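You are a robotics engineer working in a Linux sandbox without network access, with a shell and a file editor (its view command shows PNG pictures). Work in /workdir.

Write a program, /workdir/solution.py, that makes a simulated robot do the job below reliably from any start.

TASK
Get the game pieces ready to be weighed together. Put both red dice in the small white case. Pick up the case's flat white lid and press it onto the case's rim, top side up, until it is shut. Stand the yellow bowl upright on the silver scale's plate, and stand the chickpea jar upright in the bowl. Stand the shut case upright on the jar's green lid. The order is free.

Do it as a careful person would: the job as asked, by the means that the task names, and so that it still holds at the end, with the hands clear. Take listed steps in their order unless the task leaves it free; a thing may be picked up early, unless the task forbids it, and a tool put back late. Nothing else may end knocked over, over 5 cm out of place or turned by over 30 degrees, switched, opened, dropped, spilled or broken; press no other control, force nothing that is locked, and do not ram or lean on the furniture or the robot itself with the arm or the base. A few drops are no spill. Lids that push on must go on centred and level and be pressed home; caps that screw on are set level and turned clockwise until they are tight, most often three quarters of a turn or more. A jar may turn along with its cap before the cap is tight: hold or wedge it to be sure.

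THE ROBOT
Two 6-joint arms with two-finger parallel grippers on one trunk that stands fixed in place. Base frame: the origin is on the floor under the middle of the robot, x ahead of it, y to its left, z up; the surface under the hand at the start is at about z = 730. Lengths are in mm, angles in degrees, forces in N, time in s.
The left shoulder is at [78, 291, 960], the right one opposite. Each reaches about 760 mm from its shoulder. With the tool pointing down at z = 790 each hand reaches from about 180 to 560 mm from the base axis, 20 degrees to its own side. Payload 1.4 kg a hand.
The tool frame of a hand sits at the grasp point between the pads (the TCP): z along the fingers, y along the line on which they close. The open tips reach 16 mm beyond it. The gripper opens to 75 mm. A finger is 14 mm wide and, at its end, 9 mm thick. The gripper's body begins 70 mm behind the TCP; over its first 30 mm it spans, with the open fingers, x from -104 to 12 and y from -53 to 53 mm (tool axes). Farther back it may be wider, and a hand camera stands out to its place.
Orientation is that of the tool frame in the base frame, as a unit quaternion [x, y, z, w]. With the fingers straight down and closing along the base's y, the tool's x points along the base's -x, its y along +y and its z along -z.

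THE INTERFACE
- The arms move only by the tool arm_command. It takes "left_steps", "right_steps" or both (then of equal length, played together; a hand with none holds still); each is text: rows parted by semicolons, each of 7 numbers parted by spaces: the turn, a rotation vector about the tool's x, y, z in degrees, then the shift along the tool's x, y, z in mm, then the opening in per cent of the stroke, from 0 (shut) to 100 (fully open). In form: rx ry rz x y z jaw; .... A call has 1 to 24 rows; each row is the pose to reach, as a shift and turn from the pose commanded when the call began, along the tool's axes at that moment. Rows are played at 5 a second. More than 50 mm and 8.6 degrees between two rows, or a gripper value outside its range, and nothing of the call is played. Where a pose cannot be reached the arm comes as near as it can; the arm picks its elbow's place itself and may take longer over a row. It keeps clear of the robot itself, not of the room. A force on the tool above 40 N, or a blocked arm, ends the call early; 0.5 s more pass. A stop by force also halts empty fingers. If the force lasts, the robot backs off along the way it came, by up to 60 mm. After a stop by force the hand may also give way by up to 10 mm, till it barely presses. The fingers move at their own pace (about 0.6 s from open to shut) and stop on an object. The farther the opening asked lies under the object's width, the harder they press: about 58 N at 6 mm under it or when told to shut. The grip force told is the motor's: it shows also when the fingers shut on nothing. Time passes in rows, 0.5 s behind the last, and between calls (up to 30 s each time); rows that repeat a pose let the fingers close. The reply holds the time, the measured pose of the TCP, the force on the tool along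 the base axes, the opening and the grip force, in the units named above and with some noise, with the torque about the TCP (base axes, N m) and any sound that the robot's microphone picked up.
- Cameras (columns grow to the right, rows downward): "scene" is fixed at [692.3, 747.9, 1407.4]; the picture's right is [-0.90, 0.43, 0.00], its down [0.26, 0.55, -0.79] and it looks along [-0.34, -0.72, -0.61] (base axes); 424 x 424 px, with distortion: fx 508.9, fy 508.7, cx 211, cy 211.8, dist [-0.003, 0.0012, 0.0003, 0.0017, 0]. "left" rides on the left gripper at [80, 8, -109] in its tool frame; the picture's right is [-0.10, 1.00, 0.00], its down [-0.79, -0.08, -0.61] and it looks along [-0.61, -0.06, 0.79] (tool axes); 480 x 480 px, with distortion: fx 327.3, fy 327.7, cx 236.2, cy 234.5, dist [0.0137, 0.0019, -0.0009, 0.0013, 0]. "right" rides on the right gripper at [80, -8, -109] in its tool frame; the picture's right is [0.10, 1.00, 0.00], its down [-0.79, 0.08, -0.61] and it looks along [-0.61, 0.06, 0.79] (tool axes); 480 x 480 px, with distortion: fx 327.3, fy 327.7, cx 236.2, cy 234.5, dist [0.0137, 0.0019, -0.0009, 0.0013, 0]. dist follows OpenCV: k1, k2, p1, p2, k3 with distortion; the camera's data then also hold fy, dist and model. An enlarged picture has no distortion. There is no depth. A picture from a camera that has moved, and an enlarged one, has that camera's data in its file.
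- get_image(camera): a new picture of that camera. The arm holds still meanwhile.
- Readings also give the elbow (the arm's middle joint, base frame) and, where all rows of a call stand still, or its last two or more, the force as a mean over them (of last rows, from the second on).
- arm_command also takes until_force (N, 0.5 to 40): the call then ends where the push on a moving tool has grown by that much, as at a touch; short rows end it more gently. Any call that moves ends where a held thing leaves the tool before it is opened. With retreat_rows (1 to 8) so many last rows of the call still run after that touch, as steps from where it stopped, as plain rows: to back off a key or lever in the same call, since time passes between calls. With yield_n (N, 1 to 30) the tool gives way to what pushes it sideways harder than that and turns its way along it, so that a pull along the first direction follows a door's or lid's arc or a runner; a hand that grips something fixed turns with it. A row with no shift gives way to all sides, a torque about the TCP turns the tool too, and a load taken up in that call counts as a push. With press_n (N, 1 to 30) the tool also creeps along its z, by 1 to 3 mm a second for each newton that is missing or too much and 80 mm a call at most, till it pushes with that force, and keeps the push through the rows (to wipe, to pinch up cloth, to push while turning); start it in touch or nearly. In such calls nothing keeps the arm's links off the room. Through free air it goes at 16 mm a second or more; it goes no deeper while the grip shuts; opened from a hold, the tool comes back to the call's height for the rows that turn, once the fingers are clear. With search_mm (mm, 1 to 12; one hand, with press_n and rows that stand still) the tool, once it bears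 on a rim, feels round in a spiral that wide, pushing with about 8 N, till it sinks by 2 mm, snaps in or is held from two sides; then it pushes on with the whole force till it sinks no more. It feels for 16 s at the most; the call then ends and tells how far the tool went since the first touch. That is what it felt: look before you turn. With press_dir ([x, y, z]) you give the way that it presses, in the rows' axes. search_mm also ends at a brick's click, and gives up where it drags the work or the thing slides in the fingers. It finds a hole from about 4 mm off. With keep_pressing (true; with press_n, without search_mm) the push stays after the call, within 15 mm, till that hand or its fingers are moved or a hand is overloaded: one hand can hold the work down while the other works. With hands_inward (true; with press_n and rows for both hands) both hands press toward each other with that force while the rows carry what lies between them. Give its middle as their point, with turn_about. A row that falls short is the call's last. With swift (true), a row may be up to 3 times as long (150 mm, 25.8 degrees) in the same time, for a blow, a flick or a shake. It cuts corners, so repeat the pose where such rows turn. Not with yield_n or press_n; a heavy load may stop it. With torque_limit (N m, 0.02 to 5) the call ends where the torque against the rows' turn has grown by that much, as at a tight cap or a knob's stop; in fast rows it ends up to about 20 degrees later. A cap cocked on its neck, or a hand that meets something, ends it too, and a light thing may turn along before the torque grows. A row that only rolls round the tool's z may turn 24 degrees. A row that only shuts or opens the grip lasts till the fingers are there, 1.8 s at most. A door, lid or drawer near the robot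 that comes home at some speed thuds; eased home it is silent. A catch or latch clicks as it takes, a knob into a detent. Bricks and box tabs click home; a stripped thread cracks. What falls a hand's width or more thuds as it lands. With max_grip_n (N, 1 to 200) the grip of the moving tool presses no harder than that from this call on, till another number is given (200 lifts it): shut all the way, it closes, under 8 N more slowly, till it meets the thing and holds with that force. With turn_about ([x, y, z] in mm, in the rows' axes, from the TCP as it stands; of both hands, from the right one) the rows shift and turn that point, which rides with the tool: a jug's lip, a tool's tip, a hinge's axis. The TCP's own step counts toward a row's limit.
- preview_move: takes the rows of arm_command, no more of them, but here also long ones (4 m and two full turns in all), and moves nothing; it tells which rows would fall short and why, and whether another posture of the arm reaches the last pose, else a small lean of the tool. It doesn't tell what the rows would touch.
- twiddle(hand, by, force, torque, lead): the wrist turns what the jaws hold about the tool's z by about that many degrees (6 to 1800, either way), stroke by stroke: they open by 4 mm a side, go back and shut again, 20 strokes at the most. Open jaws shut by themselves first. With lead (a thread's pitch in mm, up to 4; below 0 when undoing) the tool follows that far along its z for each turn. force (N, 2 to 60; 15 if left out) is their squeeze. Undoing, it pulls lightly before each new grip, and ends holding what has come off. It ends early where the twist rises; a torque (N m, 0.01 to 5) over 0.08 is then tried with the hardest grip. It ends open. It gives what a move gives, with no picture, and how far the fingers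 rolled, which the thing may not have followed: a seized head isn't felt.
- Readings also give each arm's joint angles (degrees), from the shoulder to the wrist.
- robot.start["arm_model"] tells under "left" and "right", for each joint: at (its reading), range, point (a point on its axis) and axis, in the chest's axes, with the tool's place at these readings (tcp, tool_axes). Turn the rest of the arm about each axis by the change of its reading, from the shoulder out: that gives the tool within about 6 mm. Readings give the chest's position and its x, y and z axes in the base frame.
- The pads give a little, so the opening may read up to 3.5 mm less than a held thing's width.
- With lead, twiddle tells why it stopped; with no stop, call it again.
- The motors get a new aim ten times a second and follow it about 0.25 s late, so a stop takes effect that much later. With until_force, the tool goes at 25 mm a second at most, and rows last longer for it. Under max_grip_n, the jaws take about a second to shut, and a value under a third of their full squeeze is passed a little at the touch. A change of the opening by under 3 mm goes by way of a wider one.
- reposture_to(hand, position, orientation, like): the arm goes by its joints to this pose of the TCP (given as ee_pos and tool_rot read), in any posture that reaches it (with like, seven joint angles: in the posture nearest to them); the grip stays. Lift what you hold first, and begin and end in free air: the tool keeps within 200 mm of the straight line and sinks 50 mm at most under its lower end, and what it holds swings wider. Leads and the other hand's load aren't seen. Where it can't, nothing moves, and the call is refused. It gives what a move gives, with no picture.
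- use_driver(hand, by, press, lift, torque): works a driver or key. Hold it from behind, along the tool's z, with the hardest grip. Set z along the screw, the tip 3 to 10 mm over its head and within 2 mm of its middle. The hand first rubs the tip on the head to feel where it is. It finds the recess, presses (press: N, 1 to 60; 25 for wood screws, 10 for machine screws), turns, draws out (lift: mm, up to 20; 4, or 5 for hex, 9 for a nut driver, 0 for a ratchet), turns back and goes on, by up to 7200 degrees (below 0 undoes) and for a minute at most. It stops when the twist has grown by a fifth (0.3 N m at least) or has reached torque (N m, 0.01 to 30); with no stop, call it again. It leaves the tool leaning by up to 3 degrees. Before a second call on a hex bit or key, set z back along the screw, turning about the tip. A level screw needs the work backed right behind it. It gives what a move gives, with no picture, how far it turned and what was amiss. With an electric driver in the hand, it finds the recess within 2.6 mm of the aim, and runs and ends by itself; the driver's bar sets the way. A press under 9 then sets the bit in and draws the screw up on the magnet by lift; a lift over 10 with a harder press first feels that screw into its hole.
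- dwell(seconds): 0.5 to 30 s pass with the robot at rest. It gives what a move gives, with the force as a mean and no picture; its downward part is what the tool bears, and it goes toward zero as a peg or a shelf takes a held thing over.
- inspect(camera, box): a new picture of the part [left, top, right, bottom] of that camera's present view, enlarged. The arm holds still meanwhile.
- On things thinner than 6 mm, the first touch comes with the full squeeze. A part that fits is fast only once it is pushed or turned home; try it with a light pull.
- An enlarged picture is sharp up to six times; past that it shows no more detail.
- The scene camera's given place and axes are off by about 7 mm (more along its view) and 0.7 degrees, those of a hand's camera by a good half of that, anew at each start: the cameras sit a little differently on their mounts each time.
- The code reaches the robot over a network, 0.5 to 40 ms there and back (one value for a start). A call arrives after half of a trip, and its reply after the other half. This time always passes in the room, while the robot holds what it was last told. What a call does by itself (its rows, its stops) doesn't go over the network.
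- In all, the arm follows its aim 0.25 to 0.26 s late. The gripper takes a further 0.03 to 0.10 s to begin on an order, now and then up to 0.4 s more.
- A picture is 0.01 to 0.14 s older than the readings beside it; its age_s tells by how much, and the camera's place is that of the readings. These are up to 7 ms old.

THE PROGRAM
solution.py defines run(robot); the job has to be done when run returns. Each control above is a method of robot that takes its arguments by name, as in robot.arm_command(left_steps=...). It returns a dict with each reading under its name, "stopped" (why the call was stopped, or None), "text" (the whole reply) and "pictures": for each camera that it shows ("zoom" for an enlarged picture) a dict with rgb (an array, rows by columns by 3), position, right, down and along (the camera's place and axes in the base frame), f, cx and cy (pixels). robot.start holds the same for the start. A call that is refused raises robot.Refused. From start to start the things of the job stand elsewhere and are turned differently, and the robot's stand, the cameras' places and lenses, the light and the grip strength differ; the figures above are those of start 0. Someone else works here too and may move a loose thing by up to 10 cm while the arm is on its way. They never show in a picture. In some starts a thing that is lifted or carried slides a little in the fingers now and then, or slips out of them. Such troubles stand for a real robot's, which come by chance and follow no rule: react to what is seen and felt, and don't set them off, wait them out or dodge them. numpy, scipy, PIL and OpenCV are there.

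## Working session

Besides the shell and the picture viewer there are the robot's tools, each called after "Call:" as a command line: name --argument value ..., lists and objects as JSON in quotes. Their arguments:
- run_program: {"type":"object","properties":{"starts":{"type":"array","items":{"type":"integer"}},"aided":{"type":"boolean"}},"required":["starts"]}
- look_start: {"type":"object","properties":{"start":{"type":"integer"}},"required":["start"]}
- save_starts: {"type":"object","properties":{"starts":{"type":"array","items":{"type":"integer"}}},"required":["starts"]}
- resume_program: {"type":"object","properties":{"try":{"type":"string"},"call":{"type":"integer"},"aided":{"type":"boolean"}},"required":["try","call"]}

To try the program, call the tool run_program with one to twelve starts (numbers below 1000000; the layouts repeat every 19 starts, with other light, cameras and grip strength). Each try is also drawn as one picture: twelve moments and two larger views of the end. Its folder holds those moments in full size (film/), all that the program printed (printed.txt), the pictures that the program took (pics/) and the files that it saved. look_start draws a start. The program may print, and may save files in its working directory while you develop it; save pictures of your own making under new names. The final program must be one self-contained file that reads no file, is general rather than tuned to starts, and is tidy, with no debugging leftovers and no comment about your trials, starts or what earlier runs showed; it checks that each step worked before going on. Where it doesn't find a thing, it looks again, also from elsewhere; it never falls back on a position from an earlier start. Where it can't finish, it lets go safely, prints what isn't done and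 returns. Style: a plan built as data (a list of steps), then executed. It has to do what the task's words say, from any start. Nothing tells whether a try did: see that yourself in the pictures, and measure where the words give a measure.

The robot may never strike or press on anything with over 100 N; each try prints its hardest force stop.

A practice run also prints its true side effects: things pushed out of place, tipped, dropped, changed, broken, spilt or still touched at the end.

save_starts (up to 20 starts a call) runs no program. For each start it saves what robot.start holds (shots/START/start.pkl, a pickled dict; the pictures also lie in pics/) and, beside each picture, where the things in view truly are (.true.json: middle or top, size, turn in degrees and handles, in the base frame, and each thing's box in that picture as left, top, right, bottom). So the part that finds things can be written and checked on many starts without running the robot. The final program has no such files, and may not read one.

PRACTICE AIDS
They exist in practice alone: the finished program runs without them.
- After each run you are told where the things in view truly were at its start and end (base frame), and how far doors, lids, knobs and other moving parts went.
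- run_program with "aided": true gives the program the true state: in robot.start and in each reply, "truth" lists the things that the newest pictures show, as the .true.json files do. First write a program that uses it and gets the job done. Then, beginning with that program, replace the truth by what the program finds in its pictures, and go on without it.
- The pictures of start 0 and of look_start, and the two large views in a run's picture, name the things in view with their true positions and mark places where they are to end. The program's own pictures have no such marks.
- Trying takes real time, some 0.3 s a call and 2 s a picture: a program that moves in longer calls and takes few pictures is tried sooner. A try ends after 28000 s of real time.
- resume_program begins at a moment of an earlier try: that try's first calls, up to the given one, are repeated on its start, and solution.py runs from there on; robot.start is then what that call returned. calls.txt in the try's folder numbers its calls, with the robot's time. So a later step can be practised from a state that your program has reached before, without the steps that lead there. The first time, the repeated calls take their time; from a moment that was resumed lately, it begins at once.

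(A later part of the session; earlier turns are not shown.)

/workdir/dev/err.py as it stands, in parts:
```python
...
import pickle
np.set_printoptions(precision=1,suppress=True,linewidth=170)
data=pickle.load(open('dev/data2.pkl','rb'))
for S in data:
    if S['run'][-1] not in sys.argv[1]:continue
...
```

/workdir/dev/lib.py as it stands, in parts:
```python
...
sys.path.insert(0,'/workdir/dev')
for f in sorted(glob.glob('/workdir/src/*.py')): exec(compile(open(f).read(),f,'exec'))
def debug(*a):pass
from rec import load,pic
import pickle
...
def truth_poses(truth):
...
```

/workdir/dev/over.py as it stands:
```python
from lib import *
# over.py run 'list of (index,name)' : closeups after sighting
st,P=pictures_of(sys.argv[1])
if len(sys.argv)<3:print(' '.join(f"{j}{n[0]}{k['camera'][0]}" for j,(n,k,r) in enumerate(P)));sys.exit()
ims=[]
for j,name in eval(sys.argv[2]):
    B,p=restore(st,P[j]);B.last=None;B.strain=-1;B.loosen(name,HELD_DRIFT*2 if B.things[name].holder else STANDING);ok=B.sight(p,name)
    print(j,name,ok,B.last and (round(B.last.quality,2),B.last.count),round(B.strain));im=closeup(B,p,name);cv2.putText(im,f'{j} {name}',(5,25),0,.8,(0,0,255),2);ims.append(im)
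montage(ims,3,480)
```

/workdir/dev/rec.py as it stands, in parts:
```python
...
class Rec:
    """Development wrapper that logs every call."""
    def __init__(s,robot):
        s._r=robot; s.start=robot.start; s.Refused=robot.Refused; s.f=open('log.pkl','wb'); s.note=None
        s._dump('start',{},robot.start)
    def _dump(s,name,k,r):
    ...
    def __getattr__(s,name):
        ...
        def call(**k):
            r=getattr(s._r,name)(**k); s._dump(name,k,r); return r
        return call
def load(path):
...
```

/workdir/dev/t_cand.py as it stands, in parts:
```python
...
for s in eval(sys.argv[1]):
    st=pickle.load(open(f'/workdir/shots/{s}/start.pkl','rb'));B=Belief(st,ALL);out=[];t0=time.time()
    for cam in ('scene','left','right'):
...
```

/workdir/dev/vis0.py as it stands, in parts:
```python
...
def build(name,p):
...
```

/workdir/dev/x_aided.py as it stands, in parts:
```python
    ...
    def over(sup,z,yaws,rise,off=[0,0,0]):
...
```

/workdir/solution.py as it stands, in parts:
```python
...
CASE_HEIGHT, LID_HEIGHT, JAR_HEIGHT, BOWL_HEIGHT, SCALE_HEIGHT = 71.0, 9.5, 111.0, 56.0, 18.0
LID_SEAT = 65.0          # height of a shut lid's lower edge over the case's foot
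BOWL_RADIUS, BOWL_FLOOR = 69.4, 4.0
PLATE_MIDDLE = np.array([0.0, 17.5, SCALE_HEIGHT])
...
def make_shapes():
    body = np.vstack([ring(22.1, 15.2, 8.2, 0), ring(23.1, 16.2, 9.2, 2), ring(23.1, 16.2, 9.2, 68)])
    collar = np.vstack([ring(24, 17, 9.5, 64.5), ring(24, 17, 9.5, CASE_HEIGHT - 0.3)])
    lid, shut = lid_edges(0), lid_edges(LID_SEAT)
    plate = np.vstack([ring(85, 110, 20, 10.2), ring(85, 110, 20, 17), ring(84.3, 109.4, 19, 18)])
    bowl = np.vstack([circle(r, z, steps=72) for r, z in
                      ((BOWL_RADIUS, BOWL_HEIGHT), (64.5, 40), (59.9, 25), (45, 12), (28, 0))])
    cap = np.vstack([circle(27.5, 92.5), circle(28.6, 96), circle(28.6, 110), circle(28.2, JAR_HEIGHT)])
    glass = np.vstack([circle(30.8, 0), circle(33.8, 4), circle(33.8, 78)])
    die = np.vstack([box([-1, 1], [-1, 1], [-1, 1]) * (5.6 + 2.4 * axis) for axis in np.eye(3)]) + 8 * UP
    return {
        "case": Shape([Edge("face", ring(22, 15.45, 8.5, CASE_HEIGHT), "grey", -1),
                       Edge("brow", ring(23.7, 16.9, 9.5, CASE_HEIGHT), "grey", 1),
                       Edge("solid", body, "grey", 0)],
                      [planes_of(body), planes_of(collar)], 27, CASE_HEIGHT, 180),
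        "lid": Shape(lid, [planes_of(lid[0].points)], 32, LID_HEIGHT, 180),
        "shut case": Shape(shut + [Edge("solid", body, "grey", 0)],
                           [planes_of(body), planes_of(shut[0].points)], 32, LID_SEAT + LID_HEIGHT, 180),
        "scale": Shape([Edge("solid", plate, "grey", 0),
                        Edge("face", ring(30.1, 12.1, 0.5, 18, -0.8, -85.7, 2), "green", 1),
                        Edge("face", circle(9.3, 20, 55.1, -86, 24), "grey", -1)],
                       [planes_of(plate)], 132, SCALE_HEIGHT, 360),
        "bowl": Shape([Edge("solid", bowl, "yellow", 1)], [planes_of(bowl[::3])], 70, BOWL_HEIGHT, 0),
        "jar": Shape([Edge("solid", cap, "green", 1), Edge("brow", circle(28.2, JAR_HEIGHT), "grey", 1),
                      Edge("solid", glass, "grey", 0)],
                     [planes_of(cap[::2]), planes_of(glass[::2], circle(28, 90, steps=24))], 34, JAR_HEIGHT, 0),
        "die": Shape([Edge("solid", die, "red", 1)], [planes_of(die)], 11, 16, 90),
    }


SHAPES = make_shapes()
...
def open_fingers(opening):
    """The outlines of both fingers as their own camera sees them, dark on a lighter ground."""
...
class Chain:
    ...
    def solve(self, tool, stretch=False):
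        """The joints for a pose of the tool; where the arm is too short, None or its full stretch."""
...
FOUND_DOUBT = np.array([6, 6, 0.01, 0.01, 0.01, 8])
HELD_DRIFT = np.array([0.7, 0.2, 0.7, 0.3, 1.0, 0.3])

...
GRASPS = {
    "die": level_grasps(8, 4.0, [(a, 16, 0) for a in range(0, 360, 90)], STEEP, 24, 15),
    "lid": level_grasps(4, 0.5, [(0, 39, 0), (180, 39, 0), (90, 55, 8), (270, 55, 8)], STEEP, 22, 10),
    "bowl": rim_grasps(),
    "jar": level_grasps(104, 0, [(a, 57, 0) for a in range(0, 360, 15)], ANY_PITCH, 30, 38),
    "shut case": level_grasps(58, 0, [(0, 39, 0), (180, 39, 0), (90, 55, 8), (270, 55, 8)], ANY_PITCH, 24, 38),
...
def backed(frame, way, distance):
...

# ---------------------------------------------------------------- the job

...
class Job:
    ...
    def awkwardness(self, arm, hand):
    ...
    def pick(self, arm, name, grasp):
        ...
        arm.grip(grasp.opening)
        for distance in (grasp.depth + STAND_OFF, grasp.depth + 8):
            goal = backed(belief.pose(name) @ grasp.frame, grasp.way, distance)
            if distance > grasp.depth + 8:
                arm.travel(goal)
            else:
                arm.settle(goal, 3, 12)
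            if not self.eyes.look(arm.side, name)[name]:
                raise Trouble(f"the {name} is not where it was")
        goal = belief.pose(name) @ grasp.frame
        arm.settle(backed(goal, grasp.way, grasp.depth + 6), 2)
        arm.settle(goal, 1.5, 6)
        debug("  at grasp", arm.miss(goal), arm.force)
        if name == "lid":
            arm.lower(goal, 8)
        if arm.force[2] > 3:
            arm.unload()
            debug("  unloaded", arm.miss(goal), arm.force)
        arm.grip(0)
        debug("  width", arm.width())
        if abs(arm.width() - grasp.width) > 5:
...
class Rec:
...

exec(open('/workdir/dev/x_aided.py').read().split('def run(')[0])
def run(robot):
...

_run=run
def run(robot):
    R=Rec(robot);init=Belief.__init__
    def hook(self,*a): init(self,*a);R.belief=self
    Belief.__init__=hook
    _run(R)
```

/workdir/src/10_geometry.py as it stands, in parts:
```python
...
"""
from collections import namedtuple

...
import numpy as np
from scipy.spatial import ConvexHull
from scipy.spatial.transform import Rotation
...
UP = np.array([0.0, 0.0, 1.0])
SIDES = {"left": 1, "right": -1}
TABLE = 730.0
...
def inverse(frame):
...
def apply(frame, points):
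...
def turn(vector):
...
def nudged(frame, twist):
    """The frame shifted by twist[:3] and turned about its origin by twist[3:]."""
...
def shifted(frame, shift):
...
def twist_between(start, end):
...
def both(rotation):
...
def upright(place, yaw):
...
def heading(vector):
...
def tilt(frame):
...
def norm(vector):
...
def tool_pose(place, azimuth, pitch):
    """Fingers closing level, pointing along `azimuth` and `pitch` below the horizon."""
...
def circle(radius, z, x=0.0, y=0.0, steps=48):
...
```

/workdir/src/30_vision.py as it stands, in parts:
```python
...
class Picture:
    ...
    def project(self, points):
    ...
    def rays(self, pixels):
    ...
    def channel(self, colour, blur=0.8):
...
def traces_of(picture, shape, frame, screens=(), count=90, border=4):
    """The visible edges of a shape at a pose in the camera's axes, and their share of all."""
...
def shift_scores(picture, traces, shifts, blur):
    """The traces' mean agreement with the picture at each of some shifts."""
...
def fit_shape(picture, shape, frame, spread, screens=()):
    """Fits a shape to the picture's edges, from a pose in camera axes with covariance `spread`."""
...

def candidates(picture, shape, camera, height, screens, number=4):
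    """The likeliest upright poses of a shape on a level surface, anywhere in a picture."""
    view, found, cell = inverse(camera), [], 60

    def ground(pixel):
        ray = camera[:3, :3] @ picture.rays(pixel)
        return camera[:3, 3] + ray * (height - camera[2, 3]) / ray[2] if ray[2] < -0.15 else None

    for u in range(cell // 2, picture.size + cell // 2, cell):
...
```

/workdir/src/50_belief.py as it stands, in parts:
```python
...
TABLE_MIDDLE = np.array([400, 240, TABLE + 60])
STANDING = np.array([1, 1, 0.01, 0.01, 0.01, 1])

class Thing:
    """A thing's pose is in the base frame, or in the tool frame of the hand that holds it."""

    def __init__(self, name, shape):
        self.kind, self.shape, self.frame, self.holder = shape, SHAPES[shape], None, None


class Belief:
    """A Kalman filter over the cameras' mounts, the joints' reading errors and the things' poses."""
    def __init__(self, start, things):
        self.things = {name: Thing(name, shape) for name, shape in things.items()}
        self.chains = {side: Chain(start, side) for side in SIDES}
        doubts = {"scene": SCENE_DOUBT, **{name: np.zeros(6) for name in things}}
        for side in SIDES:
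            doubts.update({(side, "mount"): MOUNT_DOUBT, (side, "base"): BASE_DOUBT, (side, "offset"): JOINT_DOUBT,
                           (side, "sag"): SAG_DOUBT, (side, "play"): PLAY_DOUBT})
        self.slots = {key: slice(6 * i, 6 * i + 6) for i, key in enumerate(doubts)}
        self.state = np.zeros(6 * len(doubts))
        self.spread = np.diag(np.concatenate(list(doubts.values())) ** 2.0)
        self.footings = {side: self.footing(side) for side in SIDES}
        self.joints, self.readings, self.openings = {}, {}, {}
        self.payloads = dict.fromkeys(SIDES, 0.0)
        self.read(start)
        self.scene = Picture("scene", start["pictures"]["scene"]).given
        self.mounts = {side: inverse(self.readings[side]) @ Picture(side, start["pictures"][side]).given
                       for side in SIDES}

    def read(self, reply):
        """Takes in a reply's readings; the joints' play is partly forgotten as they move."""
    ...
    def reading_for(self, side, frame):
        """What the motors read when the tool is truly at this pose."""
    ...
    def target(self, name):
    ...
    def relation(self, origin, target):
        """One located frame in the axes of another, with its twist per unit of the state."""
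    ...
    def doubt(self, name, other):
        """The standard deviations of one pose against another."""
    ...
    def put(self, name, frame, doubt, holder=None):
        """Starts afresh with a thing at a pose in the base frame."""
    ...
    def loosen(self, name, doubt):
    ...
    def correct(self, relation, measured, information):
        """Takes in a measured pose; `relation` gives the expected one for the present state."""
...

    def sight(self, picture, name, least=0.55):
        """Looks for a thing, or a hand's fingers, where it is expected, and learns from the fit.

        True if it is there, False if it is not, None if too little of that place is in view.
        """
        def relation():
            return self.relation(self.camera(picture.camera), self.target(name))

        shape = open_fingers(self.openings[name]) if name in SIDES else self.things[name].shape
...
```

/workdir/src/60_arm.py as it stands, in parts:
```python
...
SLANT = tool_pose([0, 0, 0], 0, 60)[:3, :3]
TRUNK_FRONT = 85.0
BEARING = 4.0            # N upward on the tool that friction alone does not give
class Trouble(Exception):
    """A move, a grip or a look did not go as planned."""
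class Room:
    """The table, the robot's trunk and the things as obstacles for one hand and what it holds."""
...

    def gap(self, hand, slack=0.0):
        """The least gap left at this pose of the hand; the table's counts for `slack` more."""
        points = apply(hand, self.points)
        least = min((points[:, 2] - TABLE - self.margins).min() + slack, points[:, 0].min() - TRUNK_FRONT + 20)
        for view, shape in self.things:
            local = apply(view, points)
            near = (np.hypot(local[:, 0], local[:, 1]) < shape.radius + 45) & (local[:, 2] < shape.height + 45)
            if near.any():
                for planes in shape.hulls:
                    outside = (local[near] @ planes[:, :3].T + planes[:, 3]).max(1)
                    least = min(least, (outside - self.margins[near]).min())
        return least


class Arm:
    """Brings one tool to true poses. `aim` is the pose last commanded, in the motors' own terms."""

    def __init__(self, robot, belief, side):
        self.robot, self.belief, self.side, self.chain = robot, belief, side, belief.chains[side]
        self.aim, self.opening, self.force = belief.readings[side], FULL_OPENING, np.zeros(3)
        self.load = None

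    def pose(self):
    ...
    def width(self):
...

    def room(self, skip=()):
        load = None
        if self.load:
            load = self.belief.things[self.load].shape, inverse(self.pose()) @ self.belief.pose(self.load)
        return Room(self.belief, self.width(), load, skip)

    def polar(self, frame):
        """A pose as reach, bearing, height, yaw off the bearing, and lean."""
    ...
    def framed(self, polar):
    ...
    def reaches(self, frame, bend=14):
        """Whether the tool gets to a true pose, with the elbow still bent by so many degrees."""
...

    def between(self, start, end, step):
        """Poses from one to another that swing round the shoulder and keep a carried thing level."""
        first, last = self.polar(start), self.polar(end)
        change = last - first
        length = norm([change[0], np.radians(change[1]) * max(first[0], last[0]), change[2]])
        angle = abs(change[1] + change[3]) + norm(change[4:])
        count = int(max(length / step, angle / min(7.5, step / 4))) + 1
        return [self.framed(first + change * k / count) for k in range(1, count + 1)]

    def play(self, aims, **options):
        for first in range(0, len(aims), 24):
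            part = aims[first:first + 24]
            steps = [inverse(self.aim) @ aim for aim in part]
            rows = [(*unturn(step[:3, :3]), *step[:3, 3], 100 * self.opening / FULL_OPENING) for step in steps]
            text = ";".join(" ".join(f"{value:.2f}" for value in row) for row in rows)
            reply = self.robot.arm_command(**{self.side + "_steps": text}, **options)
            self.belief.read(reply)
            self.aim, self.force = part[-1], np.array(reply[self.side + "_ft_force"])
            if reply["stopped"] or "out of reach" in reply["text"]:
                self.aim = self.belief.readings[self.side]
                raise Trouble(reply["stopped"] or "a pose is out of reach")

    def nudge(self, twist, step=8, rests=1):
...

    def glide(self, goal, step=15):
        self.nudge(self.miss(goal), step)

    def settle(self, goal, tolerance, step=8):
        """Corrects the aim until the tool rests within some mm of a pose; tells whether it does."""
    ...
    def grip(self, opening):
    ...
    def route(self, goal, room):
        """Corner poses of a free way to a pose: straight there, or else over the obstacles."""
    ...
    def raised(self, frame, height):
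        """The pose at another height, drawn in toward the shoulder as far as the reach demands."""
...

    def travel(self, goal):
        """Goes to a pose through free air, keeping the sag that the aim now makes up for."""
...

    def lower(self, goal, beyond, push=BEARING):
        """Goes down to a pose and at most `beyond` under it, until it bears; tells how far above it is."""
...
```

```bash
cd /workdir; python3 - <<'E'
p='src/50_belief.py';s=open(p).read()
a=s.index('    def sight(self')
s=s[:a]+'''    def expectation(self, camera, name):
        """A thing's shape and pose as a camera should see it, its slope, and what may hide it."""
        shape = open_fingers(self.openings[name]) if name in SIDES else self.things[name].shape
        return shape, *self.relation(self.camera(camera), self.target(name)), self.screens(camera, name)

    def share(self, picture, name):
        """How much of a thing's outline a camera should have in view."""
        shape, frame, _, screens = self.expectation(picture.camera, name)
        return traces_of(picture, shape, frame, screens, 30)[1]

    def spot(self, name, camera, frame, doubt):
        """Starts afresh with a thing that a camera shows on the ray toward this pose."""
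        self.put(name, frame, [150, 150, *doubt[2:]])
        seen = inverse(self.camera(camera)[0]) @ frame
        ray, information = seen[:3, 3] / norm(seen[:3, 3]), np.zeros((6, 6))
        information[:3, :3] = (np.eye(3) - np.outer(ray, ray)) / doubt[0] ** 2
        self.correct(lambda: self.relation(self.camera(camera), self.target(name)), seen, information)

    def sight(self, picture, name, least=PLAUSIBLE):
        """Looks for a thing, or a hand's fingers, where it is expected, and learns from the fit.

        Gives the fit's quality if it is there, 0 if it is not, None if too little of it is in view.
        """
        shape, frame, slope, screens = self.expectation(picture.camera, name)
        traces, share = traces_of(picture, shape, frame, screens, 30)
        if share < 0.25 or shape.radius * picture.focus[0] / norm(frame[:3, 3]) < 7:
            return None
        floor = np.r_[np.array([0.15, 0.15, 0.4]) + norm(frame[:3, 3]) * np.array([3e-4, 3e-4, 0.004 + 0.12 / shape.radius]),
                      np.full(3, 0.25 + 12 / shape.radius)]
        aim = both(Rotation.align_vectors([frame[:3, 3] / norm(frame[:3, 3])], [UP])[0].as_matrix())
        floor = aim @ np.diag(floor ** 2) @ aim.T
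        spread = slope @ self.spread @ slope.T
        fit = fit_shape(picture, shape, frame, spread + floor, screens)
        debug.last = fit, share, -1
        if fit is None or fit.count < 12 or fit.quality < least:
            return 0.0 if share > 0.5 else None
        information = np.linalg.solve(np.eye(6) + fit.information @ floor, fit.information)
        miss = twist_between(frame, fit.frame)
        strain = miss @ np.linalg.solve(np.eye(6) + information @ spread, information) @ miss
        debug.last = fit, share, strain
        if strain > 45:
            return 0.0
        self.correct(lambda: self.relation(self.camera(picture.camera), self.target(name)), fit.frame, information)
        return fit.quality

    def snapshot(self):
        return copy.deepcopy((self.state, self.spread, self.joints, self.readings,
                              [(thing.frame, thing.holder) for thing in self.things.values()]))

    def restore(self, snapshot):
        self.state, self.spread, self.joints, self.readings, places = copy.deepcopy(snapshot)
        for thing, place in zip(self.things.values(), places):
            thing.frame, thing.holder = place

    def suppose(self, side, frame):
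        """Sets an arm as if it stood at a pose, to judge the view from there."""
        self.readings[side] = self.reading_for(side, frame)
        self.joints[side] = self.chains[side].solve(self.readings[side], stretch=True)

    def known(self):
        return [name for name, thing in self.things.items() if thing.frame is not None]

    def forget(self, name):
        self.things[name].frame = self.things[name].holder = None
'''
s=s.replace("STANDING = ","PLAUSIBLE, CERTAIN = 0.5, 0.62          # shares of a shape's edge points that a picture must bear out\nSTANDING = ")
s=s.replace('''    def __init__(self, name, shape):
        self.kind, self.shape, self.frame, self.holder = shape, SHAPES[shape], None, None
''','''    def __init__(self, kind):
        self.kind, self.frame, self.holder = kind, None, None

    @property
    def shape(self):
        return SHAPES[self.kind]
''').replace("{name: Thing(name, shape) for name, shape in things.items()}","{name: Thing(kind) for name, kind in things.items()}")
s=s.replace('''        return name == "jar" and self.things[name].frame is not None and \\
            norm((self.pose(name) - self.pose("bowl"))[:2, 3]) < BOWL_RADIUS
''','''        return name in self.known() and norm((self.pose(name) - self.pose("bowl"))[:2, 3]) < BOWL_RADIUS
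''')
open(p,'w').write(s)

p='src/10_geometry.py';s=open(p).read()
s=s.replace("from collections import namedtuple","import copy\nfrom collections import namedtuple").replace("from scipy.spatial import ConvexHull","from scipy.spatial import ConvexHull")
open(p,'w').write(s)

p='src/30_vision.py';s=open(p).read()
a=s.index('def candidates(')
s=s[:a]+'''def ground(picture, camera, pixel, height):
    """Where a pixel's ray meets a level, if that is anywhere near the robot's reach."""
    ray = camera[:3, :3] @ picture.rays(pixel)
    if ray[2] > -0.15:
        return None
    place = camera[:3, 3] + ray * (height - camera[2, 3]) / ray[2]
    return place if 0 < place[0] < 1050 and abs(place[1]) < 850 else None


def red_spots(picture, camera, height):
    """The places of red patches of a die's size on a level surface, the reddest first."""
    redness, found = picture.channel("red"), []
    count, labels, stats, middles = cv2.connectedComponentsWithStats(
        cv2.morphologyEx((redness > 0.2).astype(np.uint8), cv2.MORPH_CLOSE, np.ones((3, 3), np.uint8)))
    for label in range(1, count):
        place = ground(picture, camera, middles[label], height + 8)
        if place is not None:
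            side = 16 * picture.focus[0] / apply(inverse(camera), place)[2]
            peak = redness[labels == label].max()
            if 0.2 < stats[label, cv2.CC_STAT_AREA] / side ** 2 < 3 and peak > 0.3:
                found.append((peak, upright(place - 8 * UP, 0)))
    return [frame for _, frame in sorted(found, key=lambda f: -f[0])[:5]]


def candidates(picture, shape, camera, height, screens):
    """The likeliest upright poses of a shape on a level surface, anywhere in a picture."""
    view, found, cell = inverse(camera), [], 60
    for u in range(cell // 2, picture.size + cell // 2, cell):
        for v in range(cell // 2, picture.size + cell // 2, cell):
            middle = ground(picture, camera, [u, v], height + shape.height / 2)
            if middle is None:
                continue
            size = shape.radius * picture.focus[0] / apply(view, middle)[2]
            blur = 1.0 if size < 20 else 1.6 if size < 35 else 2.5 if size < 60 else 4.0
            span = np.arange(-cell / 2, cell / 2, max(blur, 1.5))
            shifts = np.stack(np.meshgrid(span, span), -1).reshape(-1, 2)
            best = (0.0, None, 0)
            for yaw in np.arange(0, shape.period or 1, 15):
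                frame = view @ upright(middle - UP * shape.height / 2, yaw)
                traces = traces_of(picture, shape, frame, (), 28, -cell)[0]
                if traces:
                    scores = shift_scores(picture, traces, shifts, blur)
                    best = max(best, (scores.max(), shifts[scores.argmax()], yaw), key=lambda b: b[0])
            middle = None if best[1] is None else ground(picture, camera, best[1] + [u, v], height + shape.height / 2)
            if middle is not None:
                found.append((best[0], upright(middle - UP * shape.height / 2, best[2])))
    fits, loose = [], both(view[:3, :3]) @ np.diag([6, 6, 4, 1, 1, 7])
    for _, frame in sorted(found, key=lambda f: -f[0])[:14]:
        fit = fit_shape(picture, shape, view @ frame, loose @ loose.T, screens)
        if fit and fit.quality > 0.4 and traces_of(picture, shape, view @ frame, screens)[1] > 0.4:
            fits.append((fit.quality, frame))
    result = []
    for _, frame in sorted(fits, key=lambda f: -f[0]):
        if all(norm(twist_between(frame, other)) > 15 for other in result):
            result.append(frame)
    return result[:3]
'''
open(p,'w').write(s)

p='src/60_arm.py';s=open(p).read()
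a=s.index('    def lower(self')
s=s[:a]+'''    def lower(self, goal):
        """Creeps down to a pose, correcting sideways, until it is there or something stops it."""
        gaps = [-self.miss(goal)[2]]
        while gaps[-1] > 0.7 and self.force[2] < BEARING and len(gaps) < 25:
            if len(gaps) > 3 and gaps[-1] < 8 and gaps[-4] - gaps[-1] < 1.2:
                break
            step = 0.6 * self.miss(goal)
            step[2] = -np.clip(0.4 * gaps[-1], 2.5, 10)
            self.nudge(step, 4)
            gaps.append(-self.miss(goal)[2])
        debug("   lower", len(gaps), self.miss(goal), self.force)

    def bear(self, goal, force, sound=None):
        """Pushes straight down from where the tool is, up to a force or until a sound is heard."""
        for depth in range(6, 100, 6):
            reading, miss = self.belief.readings[self.side], self.miss(goal)
            self.nudge(twist_between(self.aim, nudged(reading, np.r_[0, 0, -depth, miss[3:]])), 5)
            if self.force[2] > force or sound in self.heard or self.miss(goal)[2] > 12:
                break
        debug("   bear", depth, self.miss(goal), self.force, self.heard)

    def relax(self):
        """Aims at the pose that the tool has, so that it springs nowhere when the fingers move."""
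        for _ in range(2):
            self.nudge(twist_between(self.aim, self.belief.readings[self.side]), 10)

    def lift_off(self):
        """Raises the fingertips just clear of what they touch."""
        self.relax()
        level = self.belief.readings[self.side]
        for _ in range(10):
            miss = twist_between(self.belief.readings[self.side], level)
            if miss[2] < -0.7:
                return
            self.nudge(np.r_[0.6 * miss[:2], 2, 0.6 * miss[3:]])

    def rise(self):
        """Goes straight up over all that stands on the table."""
        start = self.pose()
        if start[2, 3] < CLEAR_HEIGHT - 20:
            self.follow([self.raised(start, height) for height in np.linspace(start[2, 3], CLEAR_HEIGHT, 4)[1:]])
'''
a=s.index('    def travel(self');b=s.index('    def lower(self')
s=s[:a]+'''    def follow(self, corners):
        """Passes through true poses in free air, keeping the lead that makes up for a load's weight."""
        lead = twist_between(self.belief.readings[self.side], self.aim) * (self.belief.payloads[self.side] > 0.1)
        aims = [self.aim]
        for corner in corners:
            aim = nudged(self.belief.reading_for(self.side, corner), lead)
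            aims += self.between(aims[-1], aim, 28 if self.load else 45)
        self.play(aims[1:] + aims[-1:] * 2)

    def travel(self, goal):
        self.follow(self.route(goal, self.room()))

'''+s[b:]
s=s.replace("        self.load = None\n","        self.load, self.heard = None, []\n")
s=s.replace('''            if reply["stopped"] or''','''            self.heard += [sound for sound in SOUNDS if sound in str(reply.get("heard"))]
            debug.heard(reply)
            if reply["stopped"] or''')
s=s.replace("TRUNK_FRONT = 85.0","TRUNK_FRONT, CLEAR_HEIGHT = 85.0, 1010.0\nSOUNDS = (\"snap\",)")
open(p,'w').write(s)
E
cat > src/70_eyes.py <<'E'
# ---------------------------------------------------------------- looking

HELD_DRIFT = np.array([0.7, 0.2, 0.7, 0.3, 1.0, 0.3])
HELD_SLIDE = np.array([6, 1, 6, 2, 10, 2])


class Eyes:
    """Takes pictures and feeds them to the belief."""

    def __init__(self, robot, belief):
        self.robot, self.belief = robot, belief
        self.views = {camera: Picture(camera, data) for camera, data in robot.start["pictures"].items()}

    def picture(self, camera):
        self.views[camera] = Picture(camera, self.robot.get_image(camera=camera)["pictures"][camera])
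        return self.views[camera]

    def close_up(self, camera, names, margin=12):
        """An enlarged picture of the place where some things are thought to be, if that is in view."""
        view, into, corners = self.views[camera], inverse(self.belief.camera(camera)[0]), []
        for name in names:
            shape = self.belief.things[name].shape
            seen = apply(into @ self.belief.pose(name), UP * shape.height / 2)
            middle = view.project(seen)
            if seen[2] > 40 and 0 < middle.min() and middle.max() < view.size:
                radius = (np.hypot(shape.radius, shape.height / 2) + margin) * view.focus[0] / seen[2]
                corners += [middle - radius, middle + radius]
        if not corners:
            return None
        low, high = np.min(corners, 0), np.max(corners, 0)
        side = int(np.clip((high - low).max(), view.size / 6, view.size - 2))
        left, top = np.clip((low + high - side) / 2, 0, view.size - side).astype(int).tolist()
        reply = self.robot.inspect(camera=camera, box=[left, top, left + side, top + side])
        return Picture(camera, reply["pictures"]["zoom"])

    def recognise(self, picture, name):
        """Sights a thing, allowing for a nudge or a slide in the fingers if it isn't just where it was."""
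        belief, held = self.belief, self.belief.things[name].holder
        belief.loosen(name, HELD_DRIFT if held else 0.25 * STANDING)
        verdict = belief.sight(picture, name)
        debug.note(name, verdict)
        if verdict == 0:
            saved = belief.snapshot()
            belief.loosen(name, HELD_SLIDE if held else 7 * STANDING)
            verdict = belief.sight(picture, name, CERTAIN)
            debug.note("(again)", verdict)
            if not verdict:
                belief.restore(saved)
        return verdict

    def study(self, picture, names=None):
        """Sights the known things in a picture, the large ones first; gives each one's verdict."""
        if picture is None:
            return {}
        things = self.belief.things
        names = sorted(names or self.belief.known(), key=lambda name: -things[name].shape.radius)
        verdicts = {name: self.recognise(picture, name) for name in names}
        debug.flush(picture)
        return verdicts

    def look(self, camera, *wanted):
        """Looks with one camera, and closer at wanted things that it misses; gives the verdicts."""
        if camera not in SIDES:
            if not any(self.belief.share(self.views[camera], name) > 0.3 for name in wanted):
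                return {}
            return self.study(self.close_up(camera, wanted), wanted)
        verdicts = self.study(self.picture(camera))
        for name in wanted:
            if verdicts[name] == 0:
                verdicts.update(self.study(self.close_up(camera, [name]), [name]))
        return verdicts

    def crowded(self, name, frame):
        """Whether another thing already stands at a place."""
        belief, shape = self.belief, self.belief.things[name].shape
        for other in belief.known():
            taken = belief.things[other].shape
            apart = norm((belief.pose(other) - frame)[:2, 3])
            if other != name and not belief.things[other].holder and abs(belief.pose(other)[2, 3] - frame[2, 3]) < 5 \
                    and apart < 0.5 * (shape.radius + taken.radius) + 12:
                return True
        return False

    def search(self, name, picture, height):
        """Looks for a thing all over a picture; a find counts only if a close-up bears it out."""
        belief, camera, kind = self.belief, picture.camera, self.belief.things[name].kind
        eye, saved = belief.camera(camera)[0], belief.snapshot()
        guesses = red_spots(picture, eye, height) if kind == "die" \
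            else candidates(picture, SHAPES[kind], eye, height, belief.screens(camera, name))
        for guess in guesses:
            if self.crowded(name, guess):
                continue
            belief.spot(name, camera, guess, FOUND_DOUBT)
            closer, trials = self.close_up(camera, [name], 20), []
            for yaw in RIVAL_YAWS.get(kind, (0,)) if closer else ():
                belief.restore(saved)
                belief.spot(name, camera, guess @ upright([0, 0, 0], yaw), FOUND_DOUBT)
                trials.append((belief.sight(closer, name) or 0, belief.snapshot()))
                debug.note(f"search {name}", trials[-1][0])
            quality, state = max(trials, key=lambda trial: trial[0], default=(0, saved))
            debug.flush(picture)
            if quality >= CERTAIN:
                belief.restore(state)
                return True
            belief.restore(saved)
        return False
E
sed -i 's/^HELD_DRIFT = /FOUND_DOUBT = np.array([5, 5, 0.01, 0.01, 0.01, 9])\nRIVAL_YAWS = {"die": (0, 22, 45, 67), "scale": (0, 180)}\nHELD_DRIFT = /' src/70_eyes.py
python3 - <<'E'
s=open('/workdir/src/80_job.py').read()
a=s.index('# ---------------------------------------------------------------- the job')
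open('/workdir/src/75_grips.py','w').write(s[:a].rstrip()+'\n')
E
cat > src/80_job.py <<'E'
# ---------------------------------------------------------------- the job

THINGS = {"bowl": "bowl", "jar": "jar", "scale": "scale", "case": "case", "lid": "lid", "die 1": "die", "die 2": "die"}
MASSES = {"bowl": 0.2, "jar": 0.35}
STAND_OFF = 45
# Where a hand goes to look about: reach, bearing, azimuth (both toward its own side) and pitch.
OUTLOOKS = [(270, -10, -15, 70), (270, 10, 20, 88), (270, -25, -70, 88), (270, 20, 55, 70), (400, 0, 0, 75),
            (400, -20, -50, 70)]
# A place for a thing: what it stands on (None for the table), the poses on that which will do, and
# how high above them the thing is brought in.
Seat = namedtuple("Seat", "support frames rise")


class Job:
    """Finds, fetches and sets down the things."""

    def __init__(self, robot):
        self.belief = Belief(robot.start, THINGS)
        self.eyes = Eyes(robot, self.belief)
        self.arms = {side: Arm(robot, self.belief, side) for side in SIDES}
        self.working, self.grasp, self.stowed, self.ground = None, None, set(), []
        self.heights = dict.fromkeys(THINGS, TABLE)
        for side in SIDES:
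            self.belief.sight(self.eyes.views[side], side)

    # ---- finding things

    def park(self, arm):
        sign = SIDES[arm.side]
        arm.travel(tool_pose([260, 440 * sign, CLEAR_HEIGHT], 30 * sign, 80))

    def use(self, arm):
        """Makes way for one arm."""
        for other in self.arms.values():
            if other is not arm and self.working in (None, other):
                other.rise()
                self.park(other)
        self.working = arm

    def outlooks(self):
        """Yields new pictures from all cameras, then from one place after another."""
        first = [self.working.side] if self.working else []
        for camera in dict.fromkeys([*first, "scene", *SIDES]):
            yield self.eyes.picture(camera)
        carrier = next((arm for arm in self.arms.values() if arm.load), None)
        for arm in self.arms.values():
            arm.rise()
            if arm is carrier:
                arm.travel(arm.framed(np.r_[380, 30 * SIDES[arm.side], arm.polar(arm.pose())[2], 0,
                                            arm.polar(arm.pose())[4:]]))
            else:
                self.park(arm)
        yield self.eyes.picture("scene")
        for arm in self.arms.values():
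            sign = SIDES[arm.side]
            for reach, bearing, azimuth, pitch in OUTLOOKS if arm is not carrier else ():
                self.working = self.working if carrier else arm
                place = arm.framed(np.r_[reach, bearing * sign, CLEAR_HEIGHT, 0, 0, 0, 0])[:3, 3]
                arm.travel(tool_pose(place, azimuth * sign, pitch))
                yield self.eyes.picture(arm.side)
            if arm is not carrier:
                self.park(arm)

    def find(self, names):
        """Searches for those of the things whose place is not known."""
        missing = [name for name in names if name not in self.belief.known()]
        outlooks = self.outlooks()
        while missing:
            picture = next(outlooks, None)
            if picture is None:
                raise Trouble("can't find the " + " and the ".join(missing))
            self.eyes.study(picture)
            for name in list(missing):
                if any(self.eyes.search(name, picture, height) for height in {TABLE, self.heights[name]}):
                    missing.remove(name)
                    self.heights[name] = self.belief.pose(name)[2, 3]
                    self.ground.append(self.belief.pose(name)[:2, 3])
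                    debug("found", name, picture.camera, self.belief.pose(name)[:3, 3])

    def lose(self, name):
        self.belief.forget(name)
        raise Trouble(f"the {name} is not where it was")

    # ---- choosing an arm and a grip

    def goals(self, seat):
        support = self.belief.pose(seat.support) if seat.support else np.eye(4)
        return [support @ frame for frame in seat.frames]

    def placings(self, arm, local, seat):
        """The hand's poses that bring a thing, held at `local`, to a seat; the easiest first."""
        hands = [goal @ inverse(local) for goal in self.goals(seat)]
        return sorted(((arm.awkwardness(hand), k, hand) for k, hand in enumerate(hands)), key=lambda p: p[:2])

    def choose(self, name, frame, seat):
        """The easiest arm and grip that take a thing from a pose to a seat, or None."""
        grasps = GRASPS[self.belief.things[name].kind]
        picks = [(grasp.cost + arm.awkwardness(frame @ grasp.frame), arm, grasp)
                 for arm in self.arms.values() for grasp in grasps]
        picks = sorted((pick for pick in picks if pick[0] < 130), key=lambda pick: pick[0])
        rooms = {opening: [Room(self.belief, opening, None, skip) for skip in ([name], [name, seat.support])]
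                 for opening in {grasp.opening for grasp in grasps}}
        for bend in (36, 22, 12):
            best = (np.inf, None, None)
            for cost, arm, grasp in picks:
                hand, (here, there) = frame @ grasp.frame, rooms[grasp.opening]
                start = backed(hand, grasp.way, grasp.depth + STAND_OFF)
                if cost >= best[0] or not all(arm.reaches(f, bend) for f in (hand, start, shifted(hand, 30 * UP))) \
                        or min(here.gap(hand, 10), here.gap(start)) < 5:
                    continue
                for more, _, end in self.placings(arm, inverse(grasp.frame), seat)[:5]:
                    if cost + more < best[0] and arm.can_place(end, seat.rise, there, bend):
                        best = (cost + more, arm, grasp)
            if best[1]:
                return best[1:]
        return None

    def rests(self, name):
        """Yields free seats on the table, among the places where things have been seen to stand."""
        shape, outline = self.belief.things[name].shape, ConvexHull(self.ground, qhull_options="QJ").equations
        others = Room(self.belief, 0, None, [name])
        places = [np.array([x, y, TABLE]) for x in range(280, 640, 20) for y in range(-460, 480, 20)]
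        taken = []
        for place in sorted(places, key=lambda p: norm(p[:2] - [460, 0])):
            if (outline[:, :2] @ place[:2] + outline[:, 2]).max() < 10 - shape.radius / 2 \
                    and all(norm(place - other) > 60 for other in taken) \
                    and others.clearance(place + circle(shape.radius, 10, steps=16), 0) > 20 \
                    and others.clearance(place + circle(shape.radius / 2, 10, steps=8), 0) > 20:
                taken.append(place)
                if not shape.period:
                    yield Seat(None, [upright(place, yaw) for yaw in range(0, 360, 10)], 35)
                for yaw in range(0, shape.period, 45):
                    yield Seat(None, [upright(place, yaw + more) for more in range(0, 360, shape.period)], 35)

    # ---- fetching and setting down

    def fetch(self, name, seat):
        """Gets a thing into a hand that can bring it to a seat, by way of the table if need be."""
        self.find([name, seat.support])
        if self.belief.things[name].holder:
            return
        choice = self.choose(name, self.belief.pose(name), seat)
        if choice is None:
            for rest in itertools.islice(self.rests(name), 24):
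                first = self.choose(name, self.goals(rest)[0], seat) and self.choose(name, self.belief.pose(name), rest)
                if first:
                    self.pick(name, *first)
                    self.set_down(rest)
                    raise Trouble(f"the {name} needed another grip")
            raise Trouble(f"no grip takes the {name} to the {seat.support}")
        self.pick(name, *choice)

    def pick(self, name, arm, grasp):
        belief = self.belief
        debug("pick", name, arm.side, arm.polar(belief.pose(name) @ grasp.frame))
        self.use(arm)
        self.grasp = grasp

        def goal(distance):
            return backed(belief.pose(name) @ grasp.frame, grasp.way, distance)

        arm.grip(grasp.opening)
        arm.travel(goal(grasp.depth + STAND_OFF))
        if not self.eyes.look(arm.side, name)[name]:
            self.lose(name)
        arm.settle(goal(grasp.depth + 14), 3, 12)
        if not self.eyes.look(arm.side, name)[name]:
            self.lose(name)
        arm.settle(goal(grasp.depth + 12), 2)
        arm.settle(goal(0), 1.5, 6)
        debug("  at grasp", arm.miss(goal(0)), arm.force)
        debug.truth(name)
        if name == "lid":
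            arm.bear(goal(0), BEARING)
        if arm.force[2] > 3:
            arm.lift_off()
        if norm(arm.miss(goal(0))[:3]) > 9:
            raise Trouble(f"the fingers did not get round the {name}")
        arm.grip(0)
        debug("  width", arm.width())
        if not arm.holds(grasp.width):
            self.lose(name)
        belief.put(name, belief.pose(name), [2, 2, 2, 3, 3, 3], arm.side)
        arm.load, belief.payloads[arm.side] = name, MASSES.get(name, 0.0)
        lifted = shifted(arm.pose(), 35 * UP)
        arm.settle(lifted, 5)
        self.eyes.look(arm.side, name)
        debug.truth(name)
        if not arm.holds(grasp.width):
            raise Trouble(f"the {name} slipped out")

    def vantage(self, arm, name, around):
        """A pose near another, with the same lean, from which the hand's camera sees a thing well."""
        belief, room, saved = self.belief, arm.room(), self.belief.snapshot()
        ahead = turn(UP * (heading(around[:3, 1]) - 90))
        shifts = [ahead @ [-back, side, up] for back in (0, 50, 100, 150) for side in (0, 55, -55, 110, -110)
                  for up in (0, 45)]
        best = (-1, around)
        for shift in sorted(shifts, key=norm):
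            frame = shifted(around, shift)
            if best[0] < 0.6 - norm(shift) / 800 and arm.reaches(frame) and room.gap(frame) > 15:
                belief.suppose(arm.side, frame)
                merit = min(belief.share(self.eyes.views[arm.side], name), 0.6) - norm(shift) / 800
                best = max(best, (merit, frame), key=lambda b: b[0])
        belief.restore(saved)
        return best[1]

    def bring(self, seat):
        """Carries the held thing over a seat; gives a function for the hand's pose some mm above it."""
        belief, arm = self.belief, self.working
        name = arm.load

        def local():
            return inverse(arm.pose()) @ belief.pose(name)

        room = Room(belief, arm.width(), None, [seat.support])
        ways = [k for bend in (30, 10) for _, k, hand in self.placings(arm, local(), seat)
                if arm.can_place(hand, seat.rise, room, bend)]
        if not ways:
            self.put_away()
            raise Trouble(f"the {name} can't get there as it is held")

        def goal(height):
            return shifted(self.goals(seat)[ways[0]] @ inverse(local()), UP * height)

        if seat.support:
            arm.travel(self.vantage(arm, seat.support, goal(seat.rise)))
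            if not (self.eyes.look(arm.side, seat.support, name)[seat.support]
                    or self.eyes.look("scene", seat.support).get(seat.support)):
                self.lose(seat.support)
        arm.travel(goal(seat.rise))
        return goal

    def home_in(self, goal, seat, height, tolerance):
        """Settles the held thing some mm over its seat, by a fresh look at both."""
        arm = self.working
        names = [name for name in (seat.support, arm.load) if name]
        arm.settle(goal(height + 3), 2.5)
        verdicts = {**self.eyes.look("scene", *names), **{
            name: verdict for name, verdict in self.eyes.look(arm.side, *names).items() if verdict is not None}}
        if not arm.holds(self.grasp.width):
            raise Trouble(f"the {arm.load} slipped out")
        if verdicts.get(seat.support) == 0 and not self.eyes.look("scene", seat.support).get(seat.support):
            arm.settle(goal(seat.rise), 5)
            self.lose(seat.support)
        arm.settle(goal(height), tolerance)
        debug.truth(*names)

    def let_go(self, opening):
        """Opens the relaxed hand, and gives the name and pose of what it held."""
        arm = self.working
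        arm.relax()
        name, frame = arm.load, self.belief.pose(arm.load)
        arm.load, self.belief.payloads[arm.side] = None, 0.0
        self.belief.forget(name)
        arm.grip(opening)
        return name, frame

    def withdraw(self):
        arm, grasp = self.working, self.grasp
        start = arm.pose()
        arm.settle(backed(start, grasp.way, grasp.depth + 8), 6, 7)
        arm.settle(backed(start, grasp.way, grasp.depth + STAND_OFF), 15, 20)

    def set_down(self, seat):
        """Stands the held thing on a seat and draws the hand back."""
        arm, goal = self.working, self.bring(seat)
        self.home_in(goal, seat, 16, 1.5)
        arm.lower(goal(0))
        arm.bear(goal(0), 3)
        debug.truth(arm.load)
        if abs(arm.miss(goal(0))[2]) > 12:
            arm.settle(goal(seat.rise), 5)
            raise Trouble(f"the {arm.load} did not come down where it should")
        name, frame = self.let_go(self.grasp.opening)
        self.heights[name] = self.goals(seat)[0][2, 3]
        self.belief.put(name, upright([*frame[:2, 3], self.heights[name]], heading(frame[:3, 0])), 4 * STANDING)
        self.withdraw()
        debug.truth(name)

    def put_away(self):
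        """Stands the held thing on any free part of the table."""
        arm = self.working
        local, room = inverse(arm.pose()) @ self.belief.pose(arm.load), Room(self.belief, arm.width())
        for rest in self.rests(arm.load):
            if any(arm.can_place(hand, rest.rise, room, 30) for _, _, hand in self.placings(arm, local, rest)):
                return self.set_down(rest)
        raise Trouble(f"there is no room for the {arm.load}")

    def recover(self):
        """Frees an empty hand from wherever it was stopped."""
        arm = self.working
        if arm is None or arm.load and arm.holds(self.grasp.width):
            return
        if arm.load:
            self.let_go(arm.width())
        if arm.pose()[2, 3] < CLEAR_HEIGHT - 20:
            arm.relax()
            arm.grip(self.grasp.opening)
            self.withdraw()

    def confirm(self, name, support):
        """A thing's pose on its support as seen now, free to lean; it counts as lost if none shows it."""
        belief, arm, frame = self.belief, self.working, self.belief.pose(name)
        belief.loosen(name, [2, 2, 1.5, 3, 3, 2])
        seen = self.eyes.look(arm.side, support, name)[name]
        seen = self.eyes.look("scene", support, name).get(name) or seen
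        if not seen:
            arm.travel(self.vantage(arm, name, shifted(arm.pose(), 30 * UP)))
            seen = self.eyes.look(arm.side, support, name)[name]
        if not seen:
            self.lose(name)
        return inverse(belief.pose(support)) @ belief.pose(name)
E
cat > src/90_plan.py <<'E'
# ---------------------------------------------------------------- the steps

def turned_seats(place, step):
    return [upright(place, yaw) for yaw in range(0, 360, step)]


def put_die_in(job, name, support):
    """Lowers a die into the case's mouth and lets it go; then no die may lie anywhere else."""
    seat = Seat(support, turned_seats(UP * (CASE_HEIGHT - 4), 90), 45)
    job.fetch(name, seat)
    arm, goal = job.working, job.bring(seat)
    job.home_in(goal, seat, 18, 1.5)
    arm.lower(goal(0))
    if norm(arm.miss(goal(0))[:2]) > 4 or not arm.holds(job.grasp.width):
        arm.settle(goal(25), 4)
        raise Trouble(f"the {name} is not over the case's mouth")
    job.let_go(arm.width() + 6)
    arm.settle(shifted(arm.pose(), 50 * UP), 8, 10)
    if not job.eyes.look(arm.side, support)[support]:
        job.belief.forget(support)
    for picture in (job.eyes.views[arm.side], job.eyes.picture("scene")):
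        if job.eyes.search(name, picture, TABLE):
            raise Trouble(f"the {name} lies outside the case")
    debug.truth("die", "case")


def press_lid_on(job, name, support):
    """Sets the lid over the rim and presses until it snaps home."""
    seat = Seat(support, turned_seats(UP * LID_SEAT, 180), 50)
    job.fetch(name, seat)
    arm, goal = job.working, job.bring(seat)
    arm.settle(goal(32), 2.5)
    job.eyes.look(arm.side, support, name)
    job.home_in(goal, seat, 18, 0.8)
    arm.heard.clear()
    arm.lower(goal(2))
    arm.bear(goal(0), 14, "snap")
    debug.truth(name, support)
    if "snap" not in arm.heard:
        arm.relax()
        arm.settle(goal(30), 4, 6)
        raise Trouble("the lid did not snap home")
    arm.bear(goal(0), 10)
    job.let_go(job.grasp.opening)
    job.belief.things[support].kind = "shut case"
    job.belief.loosen(support, 2 * STANDING)
    job.withdraw()
    debug.truth(name, support)
    if not job.eyes.look(arm.side, support)[support]:
        job.belief.forget(support)


def stand_on(job, name, support, place, rise, leeway):
    """Stands a thing upright at a place on its support, and sees that it stays within some mm of it."""
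    seat = Seat(support, turned_seats(place, 10), rise)
    job.fetch(name, seat)
    job.set_down(seat)
    frame = job.confirm(name, support)
    debug("  stands", frame[:3, 3] - place, tilt(frame))
    if norm(frame[:3, 3] - place) > leeway or tilt(frame) > 7:
        raise Trouble(f"the {name} stands badly on the {support}")


def stand_bowl(job, name, support):
    """The bowl goes on the plate's middle, or a little nearer where the stack would be at arm's length."""
    scale = job.belief.pose(support)
    middle = apply(scale, PLATE_MIDDLE)
    back = min(((arm.chain.points[0] - middle) * [1, 1, 0] for arm in job.arms.values()), key=norm)
    shift = back / norm(back) * np.clip(norm(back) - 660, 0, 22)
    stand_on(job, name, support, PLATE_MIDDLE + scale[:3, :3].T @ shift, 40, 18)


def stand_jar(job, name, support):
    stand_on(job, name, support, UP * BOWL_FLOOR, 75, 12)


def stand_case(job, name, support):
    stand_on(job, name, support, UP * JAR_HEIGHT, 32, 12)


Step = namedtuple("Step", "words action thing support after")
PLAN = [
    Step("put the first die in the case", put_die_in, "die 1", "case", ()),
    Step("put the second die in the case", put_die_in, "die 2", "case", ()),
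    Step("press the lid onto the case", press_lid_on, "lid", "case", ("die 1", "die 2")),
    Step("stand the bowl on the scale", stand_bowl, "bowl", "scale", ()),
    Step("stand the jar in the bowl", stand_jar, "jar", "bowl", ("bowl",)),
    Step("stand the case on the jar", stand_case, "case", "jar", ("lid", "jar")),
]
ATTEMPTS = 5


def attempt(robot, job, action, *arguments):
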